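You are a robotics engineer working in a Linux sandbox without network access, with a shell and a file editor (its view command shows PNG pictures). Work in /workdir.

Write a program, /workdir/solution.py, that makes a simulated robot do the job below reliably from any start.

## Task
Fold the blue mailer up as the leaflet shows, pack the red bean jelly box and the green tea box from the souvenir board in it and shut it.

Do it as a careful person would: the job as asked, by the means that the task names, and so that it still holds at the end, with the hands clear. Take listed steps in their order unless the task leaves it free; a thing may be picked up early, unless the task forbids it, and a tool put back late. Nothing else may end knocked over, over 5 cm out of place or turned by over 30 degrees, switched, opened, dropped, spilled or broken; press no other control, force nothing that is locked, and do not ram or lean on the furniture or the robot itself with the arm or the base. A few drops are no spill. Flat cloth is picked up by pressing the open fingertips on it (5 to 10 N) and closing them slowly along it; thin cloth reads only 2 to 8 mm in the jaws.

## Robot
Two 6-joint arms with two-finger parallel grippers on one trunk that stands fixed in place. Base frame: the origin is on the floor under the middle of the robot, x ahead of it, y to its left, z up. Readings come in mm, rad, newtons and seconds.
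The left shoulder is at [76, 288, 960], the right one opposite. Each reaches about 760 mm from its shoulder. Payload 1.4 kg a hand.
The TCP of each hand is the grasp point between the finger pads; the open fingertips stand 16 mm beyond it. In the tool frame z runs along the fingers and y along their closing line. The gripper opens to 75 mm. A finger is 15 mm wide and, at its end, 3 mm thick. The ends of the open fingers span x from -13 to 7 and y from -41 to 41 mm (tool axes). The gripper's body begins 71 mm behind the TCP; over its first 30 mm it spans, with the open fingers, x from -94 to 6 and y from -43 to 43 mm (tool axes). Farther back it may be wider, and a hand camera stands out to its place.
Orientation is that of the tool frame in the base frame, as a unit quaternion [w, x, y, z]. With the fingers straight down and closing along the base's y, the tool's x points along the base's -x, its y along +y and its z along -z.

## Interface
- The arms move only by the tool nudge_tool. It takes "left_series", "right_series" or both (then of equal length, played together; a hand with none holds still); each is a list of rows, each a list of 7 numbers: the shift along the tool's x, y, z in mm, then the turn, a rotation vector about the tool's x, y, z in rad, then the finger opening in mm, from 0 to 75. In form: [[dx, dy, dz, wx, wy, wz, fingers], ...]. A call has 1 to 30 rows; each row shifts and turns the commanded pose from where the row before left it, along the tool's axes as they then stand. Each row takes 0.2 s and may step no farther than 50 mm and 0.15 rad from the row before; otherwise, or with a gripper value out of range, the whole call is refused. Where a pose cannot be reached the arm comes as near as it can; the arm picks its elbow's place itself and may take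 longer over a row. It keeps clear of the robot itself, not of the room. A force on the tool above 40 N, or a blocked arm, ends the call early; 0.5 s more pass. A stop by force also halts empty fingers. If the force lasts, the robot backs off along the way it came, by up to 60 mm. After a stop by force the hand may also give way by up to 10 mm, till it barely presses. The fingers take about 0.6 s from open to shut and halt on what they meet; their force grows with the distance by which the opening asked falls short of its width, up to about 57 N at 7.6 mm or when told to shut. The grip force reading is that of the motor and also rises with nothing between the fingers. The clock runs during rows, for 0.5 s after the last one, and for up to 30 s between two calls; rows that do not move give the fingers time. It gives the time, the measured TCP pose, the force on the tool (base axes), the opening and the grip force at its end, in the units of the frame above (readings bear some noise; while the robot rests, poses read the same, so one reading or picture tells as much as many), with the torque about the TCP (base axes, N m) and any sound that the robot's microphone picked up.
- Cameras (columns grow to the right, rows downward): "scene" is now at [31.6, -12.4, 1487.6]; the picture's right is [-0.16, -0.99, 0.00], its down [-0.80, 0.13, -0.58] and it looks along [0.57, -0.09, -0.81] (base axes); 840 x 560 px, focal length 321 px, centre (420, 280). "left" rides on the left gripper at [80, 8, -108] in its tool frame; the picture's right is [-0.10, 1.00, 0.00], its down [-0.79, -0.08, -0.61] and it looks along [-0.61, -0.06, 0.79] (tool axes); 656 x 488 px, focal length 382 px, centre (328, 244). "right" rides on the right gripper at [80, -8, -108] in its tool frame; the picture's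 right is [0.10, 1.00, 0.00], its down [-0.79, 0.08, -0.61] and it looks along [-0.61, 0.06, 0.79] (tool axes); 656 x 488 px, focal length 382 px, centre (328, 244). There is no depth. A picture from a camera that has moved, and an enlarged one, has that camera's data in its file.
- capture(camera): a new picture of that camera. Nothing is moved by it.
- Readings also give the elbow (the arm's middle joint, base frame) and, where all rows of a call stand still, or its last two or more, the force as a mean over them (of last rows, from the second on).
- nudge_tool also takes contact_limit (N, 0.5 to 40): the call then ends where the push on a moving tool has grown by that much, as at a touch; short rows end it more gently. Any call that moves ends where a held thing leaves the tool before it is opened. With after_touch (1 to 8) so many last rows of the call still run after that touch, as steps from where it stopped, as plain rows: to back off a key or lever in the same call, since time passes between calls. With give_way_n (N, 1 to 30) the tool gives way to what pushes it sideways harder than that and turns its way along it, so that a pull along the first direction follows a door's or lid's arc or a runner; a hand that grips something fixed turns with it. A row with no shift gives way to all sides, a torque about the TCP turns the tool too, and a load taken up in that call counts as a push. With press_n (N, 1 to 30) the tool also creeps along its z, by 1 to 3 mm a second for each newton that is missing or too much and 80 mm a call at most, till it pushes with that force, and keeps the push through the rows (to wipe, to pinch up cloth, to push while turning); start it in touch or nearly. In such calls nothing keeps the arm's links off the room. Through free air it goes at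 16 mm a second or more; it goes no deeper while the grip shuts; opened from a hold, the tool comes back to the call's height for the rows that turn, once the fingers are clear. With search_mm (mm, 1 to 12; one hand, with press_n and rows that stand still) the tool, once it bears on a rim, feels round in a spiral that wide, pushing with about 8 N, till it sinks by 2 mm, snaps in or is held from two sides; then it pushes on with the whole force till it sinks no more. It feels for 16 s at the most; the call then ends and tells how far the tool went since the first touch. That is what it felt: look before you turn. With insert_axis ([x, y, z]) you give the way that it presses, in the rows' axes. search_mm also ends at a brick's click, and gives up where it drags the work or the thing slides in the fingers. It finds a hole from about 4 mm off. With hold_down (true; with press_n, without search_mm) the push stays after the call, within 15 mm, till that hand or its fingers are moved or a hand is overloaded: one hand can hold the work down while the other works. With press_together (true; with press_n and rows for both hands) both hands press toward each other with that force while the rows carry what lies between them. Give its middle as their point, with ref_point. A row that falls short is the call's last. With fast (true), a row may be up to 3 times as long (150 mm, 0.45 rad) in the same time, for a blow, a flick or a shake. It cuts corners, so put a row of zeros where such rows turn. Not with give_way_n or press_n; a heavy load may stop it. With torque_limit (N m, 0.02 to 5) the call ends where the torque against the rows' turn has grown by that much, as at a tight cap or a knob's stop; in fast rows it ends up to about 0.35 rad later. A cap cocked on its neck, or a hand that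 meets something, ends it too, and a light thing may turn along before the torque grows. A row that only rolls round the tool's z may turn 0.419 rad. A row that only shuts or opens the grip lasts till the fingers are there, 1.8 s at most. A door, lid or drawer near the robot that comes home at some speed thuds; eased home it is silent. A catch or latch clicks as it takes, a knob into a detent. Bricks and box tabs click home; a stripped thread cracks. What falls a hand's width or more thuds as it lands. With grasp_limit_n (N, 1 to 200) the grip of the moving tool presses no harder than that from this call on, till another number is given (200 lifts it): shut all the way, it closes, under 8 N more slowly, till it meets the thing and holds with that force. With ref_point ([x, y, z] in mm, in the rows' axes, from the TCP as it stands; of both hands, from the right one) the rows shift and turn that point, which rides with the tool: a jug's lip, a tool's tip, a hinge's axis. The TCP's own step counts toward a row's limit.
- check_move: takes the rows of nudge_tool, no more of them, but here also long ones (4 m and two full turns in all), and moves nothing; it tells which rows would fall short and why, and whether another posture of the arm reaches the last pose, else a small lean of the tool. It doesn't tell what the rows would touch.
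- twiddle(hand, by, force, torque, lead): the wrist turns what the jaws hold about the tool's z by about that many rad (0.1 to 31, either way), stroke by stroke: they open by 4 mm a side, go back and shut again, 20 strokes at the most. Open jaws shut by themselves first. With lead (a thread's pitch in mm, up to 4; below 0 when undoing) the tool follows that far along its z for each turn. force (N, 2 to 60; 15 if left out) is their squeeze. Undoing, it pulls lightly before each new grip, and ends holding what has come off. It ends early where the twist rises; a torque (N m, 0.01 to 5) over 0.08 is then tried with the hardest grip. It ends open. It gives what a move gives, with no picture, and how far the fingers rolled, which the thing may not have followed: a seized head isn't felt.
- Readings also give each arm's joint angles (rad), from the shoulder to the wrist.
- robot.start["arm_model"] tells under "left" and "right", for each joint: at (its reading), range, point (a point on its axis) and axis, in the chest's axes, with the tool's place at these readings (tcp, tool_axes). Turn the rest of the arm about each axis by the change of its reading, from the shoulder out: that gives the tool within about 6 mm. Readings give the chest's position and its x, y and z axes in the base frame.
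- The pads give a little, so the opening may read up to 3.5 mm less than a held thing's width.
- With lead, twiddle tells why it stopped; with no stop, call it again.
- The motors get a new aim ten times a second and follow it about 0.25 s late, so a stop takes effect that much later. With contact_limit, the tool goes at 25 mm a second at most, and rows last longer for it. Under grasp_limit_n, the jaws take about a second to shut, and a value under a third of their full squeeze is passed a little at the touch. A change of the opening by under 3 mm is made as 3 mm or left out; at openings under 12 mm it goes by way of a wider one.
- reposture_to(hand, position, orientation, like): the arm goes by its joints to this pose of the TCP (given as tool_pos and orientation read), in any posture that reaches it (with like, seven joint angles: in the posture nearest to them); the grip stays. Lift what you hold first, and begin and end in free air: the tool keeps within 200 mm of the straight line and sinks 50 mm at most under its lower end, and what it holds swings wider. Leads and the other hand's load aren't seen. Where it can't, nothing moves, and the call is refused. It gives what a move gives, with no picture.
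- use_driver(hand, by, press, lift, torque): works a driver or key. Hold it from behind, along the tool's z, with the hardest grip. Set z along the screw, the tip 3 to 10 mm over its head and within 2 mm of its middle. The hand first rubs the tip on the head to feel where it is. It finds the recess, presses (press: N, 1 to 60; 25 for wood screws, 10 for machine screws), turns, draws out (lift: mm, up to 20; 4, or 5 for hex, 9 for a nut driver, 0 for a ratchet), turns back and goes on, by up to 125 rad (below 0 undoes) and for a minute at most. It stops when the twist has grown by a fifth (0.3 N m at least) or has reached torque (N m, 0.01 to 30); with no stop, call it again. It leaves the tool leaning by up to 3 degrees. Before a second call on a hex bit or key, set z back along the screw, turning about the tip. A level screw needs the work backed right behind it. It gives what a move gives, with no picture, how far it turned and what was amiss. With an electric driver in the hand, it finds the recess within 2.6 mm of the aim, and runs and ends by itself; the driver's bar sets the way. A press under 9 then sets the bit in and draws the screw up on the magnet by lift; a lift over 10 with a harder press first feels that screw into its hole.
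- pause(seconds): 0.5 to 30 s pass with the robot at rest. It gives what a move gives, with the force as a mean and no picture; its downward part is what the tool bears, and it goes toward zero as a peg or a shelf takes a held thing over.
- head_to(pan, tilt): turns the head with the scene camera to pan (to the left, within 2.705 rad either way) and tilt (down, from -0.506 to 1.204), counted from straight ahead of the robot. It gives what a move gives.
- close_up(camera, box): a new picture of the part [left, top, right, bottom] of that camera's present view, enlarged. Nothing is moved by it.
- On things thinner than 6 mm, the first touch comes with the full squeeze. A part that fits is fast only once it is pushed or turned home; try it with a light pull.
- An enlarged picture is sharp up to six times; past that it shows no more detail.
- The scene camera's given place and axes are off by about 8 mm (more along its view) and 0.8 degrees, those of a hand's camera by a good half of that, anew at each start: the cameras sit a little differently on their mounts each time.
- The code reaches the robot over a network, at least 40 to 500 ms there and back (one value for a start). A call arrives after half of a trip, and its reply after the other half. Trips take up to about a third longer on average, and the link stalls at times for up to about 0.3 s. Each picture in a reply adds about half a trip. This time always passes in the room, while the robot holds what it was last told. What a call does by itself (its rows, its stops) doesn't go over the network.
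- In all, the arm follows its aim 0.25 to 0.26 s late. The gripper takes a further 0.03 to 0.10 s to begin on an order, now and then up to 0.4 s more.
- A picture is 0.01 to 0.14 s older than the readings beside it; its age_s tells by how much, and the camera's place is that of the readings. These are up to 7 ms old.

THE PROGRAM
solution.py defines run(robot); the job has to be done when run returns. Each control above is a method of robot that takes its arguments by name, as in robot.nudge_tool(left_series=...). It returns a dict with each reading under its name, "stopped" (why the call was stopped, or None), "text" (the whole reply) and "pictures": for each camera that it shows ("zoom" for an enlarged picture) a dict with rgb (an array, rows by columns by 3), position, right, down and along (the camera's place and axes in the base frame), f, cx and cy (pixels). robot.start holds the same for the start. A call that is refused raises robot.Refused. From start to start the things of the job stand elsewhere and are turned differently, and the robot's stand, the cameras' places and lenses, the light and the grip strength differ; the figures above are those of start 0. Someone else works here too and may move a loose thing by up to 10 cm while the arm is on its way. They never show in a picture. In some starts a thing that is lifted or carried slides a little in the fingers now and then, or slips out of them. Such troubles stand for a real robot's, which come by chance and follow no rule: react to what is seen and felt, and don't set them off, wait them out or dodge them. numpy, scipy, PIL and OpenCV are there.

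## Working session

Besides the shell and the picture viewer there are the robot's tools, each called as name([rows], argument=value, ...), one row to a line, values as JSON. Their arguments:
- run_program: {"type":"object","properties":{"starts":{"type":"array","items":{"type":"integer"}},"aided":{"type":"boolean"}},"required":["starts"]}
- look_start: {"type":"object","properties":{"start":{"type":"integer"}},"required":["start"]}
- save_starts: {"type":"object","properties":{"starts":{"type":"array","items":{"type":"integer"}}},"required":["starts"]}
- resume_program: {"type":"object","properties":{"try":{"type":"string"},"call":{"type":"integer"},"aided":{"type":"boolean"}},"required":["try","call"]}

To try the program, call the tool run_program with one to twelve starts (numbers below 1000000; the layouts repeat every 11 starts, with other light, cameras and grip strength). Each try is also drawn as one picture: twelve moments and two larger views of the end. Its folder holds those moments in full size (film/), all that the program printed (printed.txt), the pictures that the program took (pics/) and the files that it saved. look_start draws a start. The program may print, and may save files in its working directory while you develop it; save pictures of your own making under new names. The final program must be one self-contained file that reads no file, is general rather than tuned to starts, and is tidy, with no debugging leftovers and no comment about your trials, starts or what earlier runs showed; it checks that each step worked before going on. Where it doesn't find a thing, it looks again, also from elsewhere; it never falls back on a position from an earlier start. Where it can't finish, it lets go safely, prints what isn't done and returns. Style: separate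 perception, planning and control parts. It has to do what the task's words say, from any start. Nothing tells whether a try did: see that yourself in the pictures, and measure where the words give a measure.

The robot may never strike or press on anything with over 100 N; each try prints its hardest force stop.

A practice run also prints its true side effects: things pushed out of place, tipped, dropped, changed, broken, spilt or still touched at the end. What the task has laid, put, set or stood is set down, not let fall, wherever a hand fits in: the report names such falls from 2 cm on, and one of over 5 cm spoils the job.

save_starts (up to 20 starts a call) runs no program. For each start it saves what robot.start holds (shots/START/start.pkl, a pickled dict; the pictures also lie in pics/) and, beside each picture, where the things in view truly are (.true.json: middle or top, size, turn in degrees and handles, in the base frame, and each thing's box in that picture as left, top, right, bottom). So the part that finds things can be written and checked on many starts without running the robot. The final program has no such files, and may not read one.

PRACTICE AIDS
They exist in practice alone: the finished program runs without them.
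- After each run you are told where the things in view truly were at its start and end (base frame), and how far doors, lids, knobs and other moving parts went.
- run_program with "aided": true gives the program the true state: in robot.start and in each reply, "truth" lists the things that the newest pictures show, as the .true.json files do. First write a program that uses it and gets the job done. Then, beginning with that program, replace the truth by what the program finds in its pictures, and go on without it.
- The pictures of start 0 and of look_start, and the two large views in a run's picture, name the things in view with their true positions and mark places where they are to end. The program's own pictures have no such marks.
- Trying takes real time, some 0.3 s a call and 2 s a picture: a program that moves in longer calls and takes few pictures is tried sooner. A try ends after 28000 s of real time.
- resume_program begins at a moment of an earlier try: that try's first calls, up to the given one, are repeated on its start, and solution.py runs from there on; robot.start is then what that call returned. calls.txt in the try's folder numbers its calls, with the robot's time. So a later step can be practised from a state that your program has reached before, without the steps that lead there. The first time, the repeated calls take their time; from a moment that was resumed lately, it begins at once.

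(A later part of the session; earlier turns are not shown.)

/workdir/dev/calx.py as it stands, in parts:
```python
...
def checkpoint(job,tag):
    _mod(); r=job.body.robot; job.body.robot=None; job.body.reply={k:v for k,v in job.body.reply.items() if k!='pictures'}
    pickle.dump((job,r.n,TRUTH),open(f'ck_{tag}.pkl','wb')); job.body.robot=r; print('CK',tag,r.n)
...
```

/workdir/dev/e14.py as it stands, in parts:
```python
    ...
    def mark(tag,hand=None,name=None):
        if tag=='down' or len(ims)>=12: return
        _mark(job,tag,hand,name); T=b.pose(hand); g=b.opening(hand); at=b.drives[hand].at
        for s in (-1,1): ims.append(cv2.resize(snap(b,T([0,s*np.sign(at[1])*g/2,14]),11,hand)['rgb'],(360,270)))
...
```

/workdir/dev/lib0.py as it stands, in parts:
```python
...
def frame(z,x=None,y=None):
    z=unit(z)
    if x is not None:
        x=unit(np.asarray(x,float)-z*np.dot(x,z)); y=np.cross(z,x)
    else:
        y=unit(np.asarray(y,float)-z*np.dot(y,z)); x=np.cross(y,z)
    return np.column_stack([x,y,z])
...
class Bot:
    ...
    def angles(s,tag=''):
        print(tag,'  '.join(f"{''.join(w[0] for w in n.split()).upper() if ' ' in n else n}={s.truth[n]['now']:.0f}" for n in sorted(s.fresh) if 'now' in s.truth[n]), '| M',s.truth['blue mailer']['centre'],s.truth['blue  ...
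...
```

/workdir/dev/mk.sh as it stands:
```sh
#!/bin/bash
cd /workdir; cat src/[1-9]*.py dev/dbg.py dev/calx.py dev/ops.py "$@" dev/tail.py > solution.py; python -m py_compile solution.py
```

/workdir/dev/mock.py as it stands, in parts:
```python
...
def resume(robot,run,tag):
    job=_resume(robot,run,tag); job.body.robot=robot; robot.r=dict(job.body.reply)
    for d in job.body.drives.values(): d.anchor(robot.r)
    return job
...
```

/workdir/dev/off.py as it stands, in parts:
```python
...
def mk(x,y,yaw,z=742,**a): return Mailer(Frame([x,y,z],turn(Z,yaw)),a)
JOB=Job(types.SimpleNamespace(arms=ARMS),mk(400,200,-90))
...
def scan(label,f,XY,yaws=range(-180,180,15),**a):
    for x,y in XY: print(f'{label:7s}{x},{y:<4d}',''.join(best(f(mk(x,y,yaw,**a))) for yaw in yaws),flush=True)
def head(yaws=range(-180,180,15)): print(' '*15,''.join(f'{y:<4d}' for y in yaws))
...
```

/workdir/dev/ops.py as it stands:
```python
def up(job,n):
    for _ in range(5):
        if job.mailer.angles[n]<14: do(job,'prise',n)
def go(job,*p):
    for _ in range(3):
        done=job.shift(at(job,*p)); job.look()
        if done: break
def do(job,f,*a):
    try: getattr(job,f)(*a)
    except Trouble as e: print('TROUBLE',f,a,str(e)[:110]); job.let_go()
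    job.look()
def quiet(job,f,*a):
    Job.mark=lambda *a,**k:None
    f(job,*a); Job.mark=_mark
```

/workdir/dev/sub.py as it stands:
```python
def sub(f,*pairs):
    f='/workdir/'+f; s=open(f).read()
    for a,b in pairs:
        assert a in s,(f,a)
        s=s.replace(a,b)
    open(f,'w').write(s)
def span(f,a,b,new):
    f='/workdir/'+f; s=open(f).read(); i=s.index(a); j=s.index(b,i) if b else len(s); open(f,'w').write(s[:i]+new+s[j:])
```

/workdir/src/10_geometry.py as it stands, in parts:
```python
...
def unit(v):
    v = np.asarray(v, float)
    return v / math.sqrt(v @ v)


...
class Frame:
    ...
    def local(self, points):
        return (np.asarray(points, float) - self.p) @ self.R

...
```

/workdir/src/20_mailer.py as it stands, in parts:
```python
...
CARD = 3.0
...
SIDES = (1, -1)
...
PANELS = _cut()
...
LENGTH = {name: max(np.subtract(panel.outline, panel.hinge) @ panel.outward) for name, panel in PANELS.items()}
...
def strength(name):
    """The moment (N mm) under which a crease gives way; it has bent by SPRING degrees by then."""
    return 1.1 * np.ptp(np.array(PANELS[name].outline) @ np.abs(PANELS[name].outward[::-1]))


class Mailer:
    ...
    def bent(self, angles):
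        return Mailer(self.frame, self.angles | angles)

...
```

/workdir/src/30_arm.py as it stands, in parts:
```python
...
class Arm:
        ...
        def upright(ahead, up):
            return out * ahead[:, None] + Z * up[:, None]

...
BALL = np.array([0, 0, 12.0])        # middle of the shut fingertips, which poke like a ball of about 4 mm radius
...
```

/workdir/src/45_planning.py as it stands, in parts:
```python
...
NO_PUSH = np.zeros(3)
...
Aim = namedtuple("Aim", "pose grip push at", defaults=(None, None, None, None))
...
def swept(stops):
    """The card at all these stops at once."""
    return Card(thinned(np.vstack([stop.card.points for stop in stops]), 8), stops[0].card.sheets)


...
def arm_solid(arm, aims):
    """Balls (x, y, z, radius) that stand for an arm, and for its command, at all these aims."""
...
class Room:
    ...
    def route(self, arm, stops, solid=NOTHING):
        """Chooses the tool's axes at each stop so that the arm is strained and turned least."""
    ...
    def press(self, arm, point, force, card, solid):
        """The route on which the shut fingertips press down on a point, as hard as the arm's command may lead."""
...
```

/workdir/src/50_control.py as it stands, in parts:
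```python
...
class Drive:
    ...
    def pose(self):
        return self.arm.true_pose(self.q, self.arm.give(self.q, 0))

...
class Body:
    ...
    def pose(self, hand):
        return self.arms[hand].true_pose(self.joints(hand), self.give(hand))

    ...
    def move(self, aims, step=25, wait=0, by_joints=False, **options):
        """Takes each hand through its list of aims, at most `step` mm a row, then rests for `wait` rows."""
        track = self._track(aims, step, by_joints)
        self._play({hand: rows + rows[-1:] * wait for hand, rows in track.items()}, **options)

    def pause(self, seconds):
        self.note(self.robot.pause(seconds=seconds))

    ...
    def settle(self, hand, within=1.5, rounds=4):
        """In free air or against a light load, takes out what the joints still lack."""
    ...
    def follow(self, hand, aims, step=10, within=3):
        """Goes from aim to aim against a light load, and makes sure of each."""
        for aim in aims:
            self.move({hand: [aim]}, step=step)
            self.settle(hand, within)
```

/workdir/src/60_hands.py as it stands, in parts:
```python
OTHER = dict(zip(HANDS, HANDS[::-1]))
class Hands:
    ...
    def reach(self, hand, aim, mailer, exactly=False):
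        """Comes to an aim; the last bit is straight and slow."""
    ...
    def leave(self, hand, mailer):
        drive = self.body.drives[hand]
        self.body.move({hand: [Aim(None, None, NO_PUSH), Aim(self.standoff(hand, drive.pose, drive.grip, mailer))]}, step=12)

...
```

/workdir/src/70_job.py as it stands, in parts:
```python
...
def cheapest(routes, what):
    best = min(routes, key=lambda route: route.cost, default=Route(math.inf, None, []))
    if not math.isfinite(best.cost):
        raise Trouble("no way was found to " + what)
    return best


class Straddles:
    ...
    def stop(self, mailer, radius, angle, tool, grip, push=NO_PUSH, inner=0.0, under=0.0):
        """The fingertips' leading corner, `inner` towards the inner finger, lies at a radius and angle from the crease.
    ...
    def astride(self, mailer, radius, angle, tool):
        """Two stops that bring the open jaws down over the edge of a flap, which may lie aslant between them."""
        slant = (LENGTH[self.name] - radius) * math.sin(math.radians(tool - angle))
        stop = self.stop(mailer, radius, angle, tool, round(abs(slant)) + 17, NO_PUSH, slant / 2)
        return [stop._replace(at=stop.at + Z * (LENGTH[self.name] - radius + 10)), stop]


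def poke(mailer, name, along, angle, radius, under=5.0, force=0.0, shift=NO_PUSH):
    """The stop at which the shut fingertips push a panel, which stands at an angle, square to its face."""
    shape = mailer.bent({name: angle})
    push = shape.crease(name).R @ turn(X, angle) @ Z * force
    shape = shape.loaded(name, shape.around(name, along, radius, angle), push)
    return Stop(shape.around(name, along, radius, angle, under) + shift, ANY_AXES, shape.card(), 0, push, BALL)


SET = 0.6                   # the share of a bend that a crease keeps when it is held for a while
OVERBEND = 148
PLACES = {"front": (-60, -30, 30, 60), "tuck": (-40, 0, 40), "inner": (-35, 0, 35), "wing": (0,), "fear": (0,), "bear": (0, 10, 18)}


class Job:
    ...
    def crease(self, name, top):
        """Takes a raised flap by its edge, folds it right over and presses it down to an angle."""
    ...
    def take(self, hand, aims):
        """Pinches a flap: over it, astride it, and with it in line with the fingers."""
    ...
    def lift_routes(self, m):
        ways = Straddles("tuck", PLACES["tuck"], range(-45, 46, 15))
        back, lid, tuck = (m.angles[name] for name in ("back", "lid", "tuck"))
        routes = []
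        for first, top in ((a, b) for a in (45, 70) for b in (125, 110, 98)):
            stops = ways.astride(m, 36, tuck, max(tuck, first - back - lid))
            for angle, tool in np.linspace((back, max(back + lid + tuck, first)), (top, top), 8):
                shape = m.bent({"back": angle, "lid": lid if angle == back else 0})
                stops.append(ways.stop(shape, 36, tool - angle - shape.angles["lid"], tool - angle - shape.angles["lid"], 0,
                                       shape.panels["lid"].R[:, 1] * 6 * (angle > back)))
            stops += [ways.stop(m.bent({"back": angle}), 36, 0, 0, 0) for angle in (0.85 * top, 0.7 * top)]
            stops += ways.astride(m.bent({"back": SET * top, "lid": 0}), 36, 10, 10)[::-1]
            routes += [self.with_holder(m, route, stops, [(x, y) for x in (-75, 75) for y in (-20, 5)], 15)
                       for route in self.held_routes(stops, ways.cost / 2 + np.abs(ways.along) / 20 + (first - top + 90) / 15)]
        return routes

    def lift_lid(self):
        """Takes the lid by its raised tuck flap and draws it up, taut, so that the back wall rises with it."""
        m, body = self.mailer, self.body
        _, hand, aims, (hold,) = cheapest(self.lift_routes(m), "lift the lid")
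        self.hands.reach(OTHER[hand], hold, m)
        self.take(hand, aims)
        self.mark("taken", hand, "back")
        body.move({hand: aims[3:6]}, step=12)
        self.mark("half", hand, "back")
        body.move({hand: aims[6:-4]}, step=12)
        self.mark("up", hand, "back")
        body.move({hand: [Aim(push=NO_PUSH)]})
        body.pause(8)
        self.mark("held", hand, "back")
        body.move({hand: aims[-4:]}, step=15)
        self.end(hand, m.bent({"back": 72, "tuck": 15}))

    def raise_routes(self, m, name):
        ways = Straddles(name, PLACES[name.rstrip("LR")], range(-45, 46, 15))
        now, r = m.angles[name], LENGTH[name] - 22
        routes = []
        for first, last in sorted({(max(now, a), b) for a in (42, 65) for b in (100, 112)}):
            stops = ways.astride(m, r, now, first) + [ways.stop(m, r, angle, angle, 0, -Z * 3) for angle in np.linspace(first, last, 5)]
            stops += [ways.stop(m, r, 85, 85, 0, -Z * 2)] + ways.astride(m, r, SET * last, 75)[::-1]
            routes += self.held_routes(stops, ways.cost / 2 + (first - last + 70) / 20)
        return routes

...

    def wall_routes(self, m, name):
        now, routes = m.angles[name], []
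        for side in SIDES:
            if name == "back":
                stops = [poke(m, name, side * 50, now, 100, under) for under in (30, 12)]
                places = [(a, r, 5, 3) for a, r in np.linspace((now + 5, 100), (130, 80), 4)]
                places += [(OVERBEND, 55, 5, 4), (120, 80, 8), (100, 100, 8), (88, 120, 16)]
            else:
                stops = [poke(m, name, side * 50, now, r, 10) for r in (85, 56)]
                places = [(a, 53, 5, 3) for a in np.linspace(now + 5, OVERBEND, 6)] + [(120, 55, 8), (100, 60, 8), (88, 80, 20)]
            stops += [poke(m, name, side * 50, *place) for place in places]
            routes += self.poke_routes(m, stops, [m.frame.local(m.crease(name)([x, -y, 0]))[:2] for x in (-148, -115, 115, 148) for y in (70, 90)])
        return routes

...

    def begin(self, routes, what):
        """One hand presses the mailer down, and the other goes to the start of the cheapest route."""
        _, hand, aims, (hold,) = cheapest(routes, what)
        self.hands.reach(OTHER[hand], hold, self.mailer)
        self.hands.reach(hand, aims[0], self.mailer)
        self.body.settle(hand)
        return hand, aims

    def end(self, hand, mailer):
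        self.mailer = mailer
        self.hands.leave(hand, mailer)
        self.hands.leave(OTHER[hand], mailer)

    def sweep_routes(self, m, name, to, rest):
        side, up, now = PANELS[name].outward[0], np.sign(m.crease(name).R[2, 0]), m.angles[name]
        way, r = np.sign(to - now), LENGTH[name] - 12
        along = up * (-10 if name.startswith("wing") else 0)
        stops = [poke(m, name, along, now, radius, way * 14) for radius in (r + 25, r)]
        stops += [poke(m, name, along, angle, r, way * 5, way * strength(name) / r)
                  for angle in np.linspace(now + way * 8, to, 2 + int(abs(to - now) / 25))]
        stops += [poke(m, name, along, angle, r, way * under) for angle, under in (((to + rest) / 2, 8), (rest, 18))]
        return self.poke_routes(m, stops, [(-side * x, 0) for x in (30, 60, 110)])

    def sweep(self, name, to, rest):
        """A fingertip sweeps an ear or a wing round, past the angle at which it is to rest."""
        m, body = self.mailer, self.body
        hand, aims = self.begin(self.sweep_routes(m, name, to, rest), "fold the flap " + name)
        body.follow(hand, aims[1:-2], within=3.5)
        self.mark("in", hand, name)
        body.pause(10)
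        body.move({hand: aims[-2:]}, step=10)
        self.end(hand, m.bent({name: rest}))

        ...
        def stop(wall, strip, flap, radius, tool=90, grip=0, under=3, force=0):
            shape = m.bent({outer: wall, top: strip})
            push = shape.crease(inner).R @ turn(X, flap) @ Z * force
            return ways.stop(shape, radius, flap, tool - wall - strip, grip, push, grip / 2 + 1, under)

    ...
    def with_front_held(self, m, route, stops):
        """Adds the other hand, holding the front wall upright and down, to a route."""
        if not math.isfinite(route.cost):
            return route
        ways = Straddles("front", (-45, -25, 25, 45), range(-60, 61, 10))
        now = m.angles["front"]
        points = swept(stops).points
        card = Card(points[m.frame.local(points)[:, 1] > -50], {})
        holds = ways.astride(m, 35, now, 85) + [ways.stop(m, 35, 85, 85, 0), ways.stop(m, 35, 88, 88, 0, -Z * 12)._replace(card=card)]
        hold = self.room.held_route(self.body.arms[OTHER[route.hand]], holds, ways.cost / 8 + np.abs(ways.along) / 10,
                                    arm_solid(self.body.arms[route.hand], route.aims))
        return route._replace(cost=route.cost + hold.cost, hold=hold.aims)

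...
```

```bash
cd /workdir && python - <<'E'
exec(open('/workdir/dev/sub.py').read())
span('src/70_job.py','    def wall_routes','    def begin(','''    def back_routes(self, m):
        now, routes = m.angles["back"], []
        for x in (-55, 0, 55):
            places = [(now, 115, 30), (now, 115, 12)] + [(a, r, 5, 2.5) for a, r in zip(np.linspace(now + 5, 130, 4), (115, 115, 110, 90))]
            places += [(OVERBEND, 55, 5, 4), (120, 80, 8), (100, 100, 8), (88, 120, 16)]
            spots = [(side * 75, -45, 0) for side in SIDES] + [(side * far, -30, 1 + abs(side * far - x) / 40) for side in SIDES for far in (115, 148)]
            routes += self.poke_routes(m, [poke(m, "back", x, *place) for place in places], spots, 15)
        return routes

    def fold_back(self, force=16):
        """A fingertip pushes the back wall over from behind, so far that it springs back no more than to upright."""
        m, body = self.mailer, self.body
        hand, aims = self.begin(self.back_routes(m), "fold the back wall")
        body.follow(hand, aims[1:2], within=4)
        body.move({hand: aims[2:-3]}, step=15)
        body.move({hand: [Aim(push=unit(unit(aims[-4].push) - Z) * force)]})
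        self.mark("pressed", hand, "back")
        body.pause(10)
        self.mark("held", hand, "back")
        body.move({hand: aims[-3:]}, step=15)
        self.end(hand, m.bent({"back": SET * OVERBEND}))

    def with_holder(self, m, route, stops, spots, force=12):
        """Adds the other hand, pressing on one of the spots (x, y, cost), to a route."""
        if not math.isfinite(route.cost):
            return route
        solid, card = arm_solid(self.body.arms[route.hand], route.aims), swept(stops)
        holds = [self.room.press(self.body.arms[OTHER[route.hand]], m.frame([x, y, CARD + 4]), force, card, solid) for x, y, _ in spots]
        costs = [hold.cost + spot[2] for hold, spot in zip(holds, spots)]
        return route._replace(cost=route.cost + min(costs), hold=holds[np.argmin(costs)].aims)

    def poke_routes(self, m, stops, spots, force=12):
        return [self.with_holder(m, self.room.route(arm, stops), stops, spots, force) for arm in self.body.arms.values()]

''')
sub('src/70_job.py',('[(x, y) for x in (-75, 75) for y in (-20, 5)], 15)','[(x, y, -y / 30) for x in (-60, 0, 60) for y in (-40, -20)], 15)'),('for b in (125, 110, 98))','for b in (135, 125, 115))'),
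('[(-side * x, 0) for x in (30, 60, 110)]','[(-side * x, 0, x / 100) for x in (0, 30, 60, 110)]'),('(first - top + 90) / 15','(first - 45) / 15 + (135 - top) / 5'))
E
cat > tmp/s1.py <<'E'
exec(open('/workdir/dev/off.py').read())
import sys
Y_=range(-75,16,15); head(Y_); XY=[(400,50),(400,150),(400,250)]; I=dict(innerL=18,innerR=18)
if sys.argv[1]=='0':
    scan('lift',JOB.lift_routes,XY,Y_,front=25,tuck=20,**I)
else:
  for x,y in XY:
    for yaw in Y_:
      m=mk(x,y,yaw,front=25,tuck=20,back=66,**I); r=min(JOB.back_routes(m),key=lambda r:r.cost)
      if np.isfinite(r.cost): print(x,y,yaw,r.hand,round(r.cost,1),m.frame.local(r.aims[0].pose(BALL))[0].round(),m.frame.local(r.hold[0].pose(BALL))[:2])
E
(OMP_NUM_THREADS=1 python tmp/s1.py 0 > tmp/o0 & OMP_NUM_THREADS=1 python tmp/s1.py 1 > tmp/o1; wait; cat tmp/o0 tmp/o1)
```

```text
                -75 -60 -45 -30 -15 0   15  
lift   400,50    .   .  l8  l7  l6  l8  l35 
lift   400,150   .   .  l9  l6  l5  l5  l9  
lift   400,250   .   .   .  l9  l6  l5  l7  
                -75 -60 -45 -30 -15 0   15  
400 50 -75 left 7.0 -55.0 [115. -30.]
400 50 -60 left 4.8 0.0 [115. -30.]
400 50 -45 left 3.5 55.0 [148. -30.]
400 50 -30 left 2.8 55.0 [115. -30.]
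400 50 -15 left 3.1 55.0 [148. -30.]
400 50 0 left 4.8 55.0 [148. -30.]
400 150 -75 left 22.5 -55.0 [115. -30.]
400 150 -60 left 5.9 0.0 [115. -30.]
400 150 -45 left 3.8 55.0 [148. -30.]
400 150 -30 left 3.3 55.0 [148. -30.]
400 150 -15 left 4.9 55.0 [148. -30.]
400 150 15 left 9.2 -55.0 [-148.  -30.]
400 250 -45 left 5.2 0.0 [148. -30.]
400 250 -30 left 4.2 55.0 [148. -30.]
400 250 -15 left 7.3 55.0 [148. -30.]
400 250 15 left 12.8 -55.0 [-148.  -30.]
```

```bash
cd /workdir && sed -i 's/spots = \[(side \* 75, -45, 0) for side in SIDES\] + /spots = /' src/70_job.py && cat > dev/e25.py <<'E'
def run(robot):
    job=resume(robot,'064','p')
    quiet(job,go,380,190,-25); quiet(job,up,'tuck'); checkpoint(job,'a')
    do(job,'lift_lid')
    assert job.mailer.angles['back']>30
    do(job,'fold_back',17); checkpoint(job,'b')
    assert job.mailer.angles['back']>75
    quiet(job,go,375,235,-90); do(job,'raise_wall','front'); checkpoint(job,'c')
    for n in ('bearL','bearR','fearL','fearR'): do(job,'sweep',n,150,89)
    checkpoint(job,'d')
E
OMP_NUM_THREADS=1 python dev/mock.py dev/e25.py 10 && dev/mk.sh dev/e25.py
```

```text
start 10 [move the mailer: l5] [raise the tuck: l0] [lift the lid: l5] [fold the back wall: l8] [move the mailer: l6] TROUBLE raise_wall ('front',) no way was found to raise the front
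[fold the flap bearL: l1] [fold the flap bearR: r1] TROUBLE sweep ('fearL', 150, 89) no way was found to fold the flap fearL
TROUBLE sweep ('fearR', 150, 89) no way was found to fold the flap fearR
ok 166 calls 338s cpu 11
```

```bash
cd /workdir && cp src/70_job.py dev/job_ctx7b.py && python - <<'E'
exec(open('/workdir/dev/sub.py').read())
span('src/70_job.py','    def raise_routes','    def back_routes','')
span('src/70_job.py','    def begin(','    def sweep_routes','''    def begin(self, routes, what):
        """One hand holds the mailer, and the other goes to the start of the cheapest route."""
        _, hand, aims, hold = cheapest(routes, what)
        if len(hold) == 1:
            self.hands.reach(OTHER[hand], hold[0], self.mailer)
        else:
            self.take(OTHER[hand], hold)
            self.body.settle(OTHER[hand], 2.5)
            self.body.move({OTHER[hand]: hold[3:4]})
            self.mailer = self.mailer.bent({"front": UPRIGHT})
        self.parting = hold[4:]
        self.hands.reach(hand, aims[0], self.mailer)
        self.body.settle(hand)
        return hand, aims

    def end(self, hand, mailer):
        self.hands.leave(hand, mailer.bent({"front": self.mailer.angles["front"]}))
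        self.mailer = mailer
        if self.parting:
            self.body.move({OTHER[hand]: [Aim(push=NO_PUSH), Aim(grip=self.parting[0].grip), Aim(), *self.parting]}, step=10)
        self.hands.leave(OTHER[hand], mailer)

''')
sub('src/70_job.py',('''        return self.poke_routes(m, stops, [(-side * x, 0, x / 100) for x in (0, 30, 60, 110)])
''','''        return [self.with_front_held(free, self.room.route(arm, stops), stops) for arm in self.body.arms.values()]
'''),('''    def sweep_routes(self, m, name, to, rest):
        side, up, now = PANELS[name].outward[0], np.sign''','''    def sweep_routes(self, free, name, to, rest):
        m = free.bent({"front": UPRIGHT})
        up, now = np.sign'''),('OVERBEND = 148\n','OVERBEND = 148\nUPRIGHT = 88\n'),
('(top, top), 8)','(top, top - 10), 8)'),('36, 0, 0, 0) for angle','36, -10, -10, 0) for angle'),('36, 10, 10)[::-1]','36, 3, -5)[::-1]'),('"back": 72, "tuck": 15','"back": 72, "tuck": 5'),
('''        holds = ways.astride(m, 35, now, 85) + [ways.stop(m, 35, 85, 85, 0), ways.stop(m, 35, 88, 88, 0, -Z * 12)._replace(card=card)]
''','''        holds = ways.astride(m, 35, now, 85) + [ways.stop(m, 35, UPRIGHT, 85, 0),
                                                ways.stop(m, 35, UPRIGHT, UPRIGHT, 0, -Z * 12)._replace(card=card)]
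        holds += ways.astride(m, 35, max(now, 55), 85)[::-1]
'''))
E
sed -i "s/ do(job,'raise_wall','front');//" dev/e25.py
OMP_NUM_THREADS=1 python dev/mock.py dev/e25.py 10 && dev/mk.sh dev/e25.py
```

```text
start 10 [move the mailer: l5] [raise the tuck: l0] [lift the lid: l5] EXC AttributeError("'Job' object has no attribute 'parting'") [('run', 4), ('do', 9), ('lift_lid', 196), ('end', 250)]
42 calls 93s cpu 4
```

```bash
cd /workdir && python - <<'E'
exec(open('/workdir/dev/sub.py').read())
sub('src/70_job.py',('''    def begin(self, routes, what):
        """One hand holds the mailer, and the other goes to the start of the cheapest route."""
''','''    def hold_for(self, routes, what):
        """Chooses the cheapest route and holds the mailer for it; returns the working hand and its aims."""
'''),('''        self.parting = hold[4:]
''','''        self.parting = hold[4:]
        return hand, aims

    def begin(self, routes, what):
        hand, aims = self.hold_for(routes, what)
'''),('''        _, hand, aims, (hold,) = cheapest(self.lift_routes(m), "lift the lid")
        self.hands.reach(OTHER[hand], hold, m)
''','''        hand, aims = self.hold_for(self.lift_routes(m), "lift the lid")
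'''))
E
OMP_NUM_THREADS=1 python dev/mock.py dev/e25.py 10 && dev/mk.sh dev/e25.py
```

```text
start 10 [move the mailer: l5] [raise the tuck: l0] [lift the lid: l5] [fold the back wall: l8] [move the mailer: l6] [fold the flap bearL: l20] [fold the flap bearR: r5] [fold the flap fearL: l7] [fold the flap fearR: r8] ok 238 calls 480s cpu 10
```

```bash
cd /workdir && python - <<'E'
exec(open('/workdir/dev/sub.py').read())
span('src/70_job.py','    def sweep_routes','    def sweep(','''    def sweep_routes(self, m, name, to, rest):
        def stops(m):
            way, r = np.sign(to - now), LENGTH[name] - 12
            along = np.sign(m.crease(name).R[2, 0]) * (-10 if name.startswith("wing") else 0)
            return ([poke(m, name, along, now, radius, way * 14) for radius in (r + 25, r)]
                    + [poke(m, name, along, angle, r, way * 5, way * strength(name) / r)
                       for angle in np.linspace(now + way * 8, to, 2 + int(abs(to - now) / 25))]
                    + [poke(m, name, along, angle, r, way * under) for angle, under in (((to + rest) / 2, 8), (rest, 18))])

        now = m.angles[name]
        if name.startswith("fear"):
            held = stops(m.bent({"front": UPRIGHT}))
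            return [self.with_front_held(m, self.room.route(arm, held), held) for arm in self.body.arms.values()]
        return self.poke_routes(m, stops(m), [(-PANELS[name].outward[0] * x, 0, x / 100) for x in (0, 30, 60)])

''')
E
OMP_NUM_THREADS=1 python dev/mock.py dev/e25.py 10 && dev/mk.sh dev/e25.py
```

```text
start 10 [move the mailer: l5] [raise the tuck: l0] [lift the lid: l5] [fold the back wall: l8] [move the mailer: l6] [fold the flap bearL: l1] [fold the flap bearR: r1] [fold the flap fearL: l7] [fold the flap fearR: r8] ok 227 calls 462s cpu 12
```

resume_program(try="064_start10", call=83, aided=true)

```text
start 10: the program ran to its end; ended at 702 s after 238 calls; force stops 0; side effects: none; picture: runs/066_start10/film.png
truly, at the start (base frame, mm): blue mailer middle [426.0, 267.0, 747.0], turned -61.0 degrees; red bean jelly box middle [577.0, -98.0, 762.0], turned 8.0 degrees; blue mailer inside top [430.0, 269.0, 748.0], turned -61.0 degrees; green tea box middle [564.0, -5.0, 761.0], turned 8.0 degrees; blue mailer front wall middle [349.0, 224.0, 747.0], turned to 0.0 degrees (shut 90.0, open 0.0); blue mailer left front ear middle [294.0, 325.0, 747.0], turned to -0.0 degrees (shut 90.0, open 0.0); blue mailer left outer wall middle [365.0, 377.0, 747.0], turned to -0.0 degrees (shut 90.0, open 0.0); blue mailer right front ear middle [406.0, 124.0, 747.0], turned to -0.0 degrees (shut 90.0, open 0.0); blue mailer left wall top middle [347.0, 409.0, 747.0], turned to 0.0 degrees (shut 90.0, open 0.0); blue mailer left inner wall middle [330.0, 439.0, 747.0], turned to 0.0 degrees (shut 90.0, open 0.0); blue mailer right outer wall middle [488.0, 157.0, 747.0], turned to -0.0 degrees (shut 90.0, open 0.0); blue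 mailer back wall middle [504.0, 311.0, 747.0], turned to -0.0 degrees (shut 90.0, open 0.0); blue mailer left back ear middle [447.0, 411.0, 747.0], turned to 0.0 degrees (shut 90.0, open 0.0); blue mailer right wall top middle [505.0, 126.0, 747.0], turned to 0.0 degrees (shut 90.0, open 0.0); blue mailer right back ear middle [559.0, 210.0, 747.0], turned to 0.0 degrees (shut 90.0, open 0.0); blue mailer right inner wall middle [523.0, 95.0, 747.0], turned to 0.0 degrees (shut 90.0, open 0.0)
truly, at the end (base frame, mm): blue mailer middle [390.0, 220.0, 747.0], turned -59.0 degrees; red bean jelly box middle [577.0, -98.0, 762.0], turned 8.0 degrees; blue mailer inside top [393.0, 222.0, 748.0], turned -59.0 degrees; green tea box middle [564.0, -5.0, 761.0], turned 8.0 degrees; blue mailer left lid wing middle [391.0, 344.0, 867.0], turned to 1.3 degrees (shut 90.0, open 0.0); blue mailer left inner wall middle [290.0, 387.0, 760.0], turned to 21.8 degrees (shut 90.0, open 0.0); blue mailer left back ear middle [380.0, 348.0, 778.0], turned to 3.4 degrees (shut 90.0, open 0.0); blue mailer left wall top middle [307.0, 358.0, 747.0], turned to 0.7 degrees (shut 90.0, open 0.0); blue mailer left outer wall middle [325.0, 328.0, 747.0], turned to 0.1 degrees (shut 90.0, open 0.0); blue mailer tuck flap middle [449.0, 255.0, 950.0], turned to 3.8 degrees (shut 90.0, open 0.0); blue mailer left front ear middle [291.0, 261.0, 786.0], turned to 97.8 degrees (shut 90.0, open 0.0); blue mailer lid middle [446.0, 253.0, 867.0], turned to 0.0 degrees (shut 90.0, open 0.0); blue mailer back wall middle [440.0, 250.0, 779.0], turned to 86.0 degrees (shut 90.0, open 0.0); blue mailer front wall middle [321.0, 178.0, 768.0], turned to 40.3 degrees (shut 90.0, open 0.0); blue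 mailer right lid wing middle [500.0, 162.0, 867.0], turned to 0.0 degrees (shut 90.0, open 0.0); blue mailer right front ear middle [378.0, 114.0, 786.0], turned to 102.3 degrees (shut 90.0, open 0.0)
truly, parts that move: blue mailer front wall turns from 90 (shut) to 0 (open) degrees: 0 at the start, 0 to 86.6 on the way, 40.3 at the end; blue mailer left front ear turns from 90 (shut) to 0 (open) degrees: -0 at the start, -0 to 164.9 on the way, 97.8 at the end; blue mailer left outer wall turns from 90 (shut) to 0 (open) degrees: -0 at the start, -6.4 to 0.5 on the way, 0.1 at the end; blue mailer right front ear turns from 90 (shut) to 0 (open) degrees: -0 at the start, -0 to 170.3 on the way, 102.3 at the end; blue mailer left wall top turns from 90 (shut) to 0 (open) degrees: 0 at the start, 0 to 9.5 on the way, 0.7 at the end; blue mailer left inner wall turns from 90 (shut) to 0 (open) degrees: 0 at the start, -0.1 to 52.1 on the way, 21.8 at the end; blue mailer right outer wall turns from 90 (shut) to 0 (open) degrees: -0 at the start, -0.1 to 1.7 on the way, 0.1 at the end; blue mailer back wall turns from 90 (shut) to 0 (open) degrees: -0 at the start, -0.1 to 156.6 on the way, 86 at the end
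LOOK  front=28 innerL=22 x=398 y=219 yaw=-26
LOOK  front=28 innerL=22 tuck=21 x=398 y=219 yaw=-26
CK a 110
taken [[  7.5 254.2  42.3] g3/8] tuck=67 x=401 y=224
half [[  3.1 173.6 186.5] g2/56] back=44 lid=11 tuck=35 x=403 y=230
up [[  6.5 -47.2 187.2] g2/56] back=119 lid=5 tuck=-6
held [[  6.3 -46.9 187. ] g2/56] 
LOOK  back=65 front=27 innerL=22 tuck=4 x=403 y=229 yaw=-25
pressed [[58.5 -4.  44.5] g0/42] back=145 bearL=-17 bearR=-17 innerR=24 lid=7
held [[ 58.3 -11.3  32.1] g0/42] back=157 bearL=-59 bearR=-59 lid=5
LOOK  back=94 bearL=-30 bearR=-30 front=27 innerL=22 tuck=4 x=403 y=230 yaw=-25
CK b 152
LOOK  back=88 bearL=-30 front=32 innerL=22 tuck=4 x=399 y=234 yaw=-88
CK c 163
in [[-99.5  70.1  30.8] g0/38] back=104 bearL=26 lid=-1 outerL=-5 topL=4 wingL=12 x=414 y=226
LOOK  back=94 bearL=4 bearR=-30 front=32 innerL=22 tuck=4 x=381 y=219 yaw=-61
TROUBLE sweep ('bearR', 150, 89) no way was found to fold the flap bearR
LOOK  back=94 bearL=4 bearR=-30 front=32 innerL=22 tuck=4 x=381 y=219 yaw=-61
in [[-53.  -33.2  28.4] g0/43] back=89 fearL=164 front=87 outerL=0 topL=1 wingL=1 y=230
LOOK  back=87 bearL=4 bearR=-30 fearL=98 front=39 innerL=22 tuck=4 x=383 y=215 yaw=-59
in [[ 55.6 -30.9  29.1] g0/42] fearR=170 front=85 x=398 y=211
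LOOK  back=86 bearL=3 fearL=98 fearR=102 front=40 innerL=22 tuck=4 x=390 y=220 yaw=-59
CK d 321
```

```bash
cd /workdir && wc src/*.py dev/*.py | tail -80
```

```text
    84    277   2226 src/10_geometry.py
   136    890   6615 src/20_mailer.py
   162   1151   8467 src/30_arm.py
   136    825   6371 src/40_vision.py
   250   1625  13304 src/45_planning.py
   151    808   7427 src/50_control.py
    44    187   1984 src/60_hands.py
    58    339   3131 src/65_eyes.py
   336   2245  18973 src/70_job.py
    42    119   2874 dev/cal1.py
    23     93   1499 dev/cal2.py
    32    131   2477 dev/cal3.py
    64    283   3990 dev/calx.py
    32    137   2006 dev/dbg.py
    17     33    731 dev/e1.py
    46    143   3065 dev/e10.py
    56    177   3868 dev/e11.py
    20     58   1437 dev/e12.py
     5     10    242 dev/e13.py
     9     28    530 dev/e14.py
     9     25    389 dev/e15.py
    23     58   1706 dev/e16.py
    20     61    890 dev/e17.py
     4     11    182 dev/e18.py
    22     62   1046 dev/e19.py
    26     62   1542 dev/e2.py
     5     15    294 dev/e20.py
     2      5     93 dev/e21.py
    21     52   1538 dev/e22.py
    11     26    478 dev/e23.py
    11     24    438 dev/e24.py
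    10     21    420 dev/e25.py
    14     49    917 dev/e26.py
    21     64   1500 dev/e3.py
    22     60   1239 dev/e4.py
     2      4     69 dev/e5.py
    21     56   1414 dev/e6.py
    22     55   1487 dev/e7.py
    30     88   2075 dev/e8.py
    44    136   3094 dev/e9.py
    19     74    994 dev/fr1.py
    83    261   5209 dev/geo.py
   351   2329  19594 dev/job_ctx5.py
   328   2252  18450 dev/job_ctx7a.py
   338   2339  19211 dev/job_ctx7b.py
    12     39    657 dev/kp.py
    10     35    800 dev/lg.py
   126    482   7555 dev/lib0.py
    29    186   1588 dev/lift_pinch.py
    38    159   2372 dev/mock.py
    11     41    643 dev/mont.py
    46    187   3300 dev/off.py
    14     37    418 dev/ops.py
     8     25    299 dev/sub.py
     7     16    201 dev/tail.py
    21     70   1509 dev/tip1.py
    12     45    781 dev/top.py
    16     48    947 dev/util.py
  3512  19118 196556 total
```

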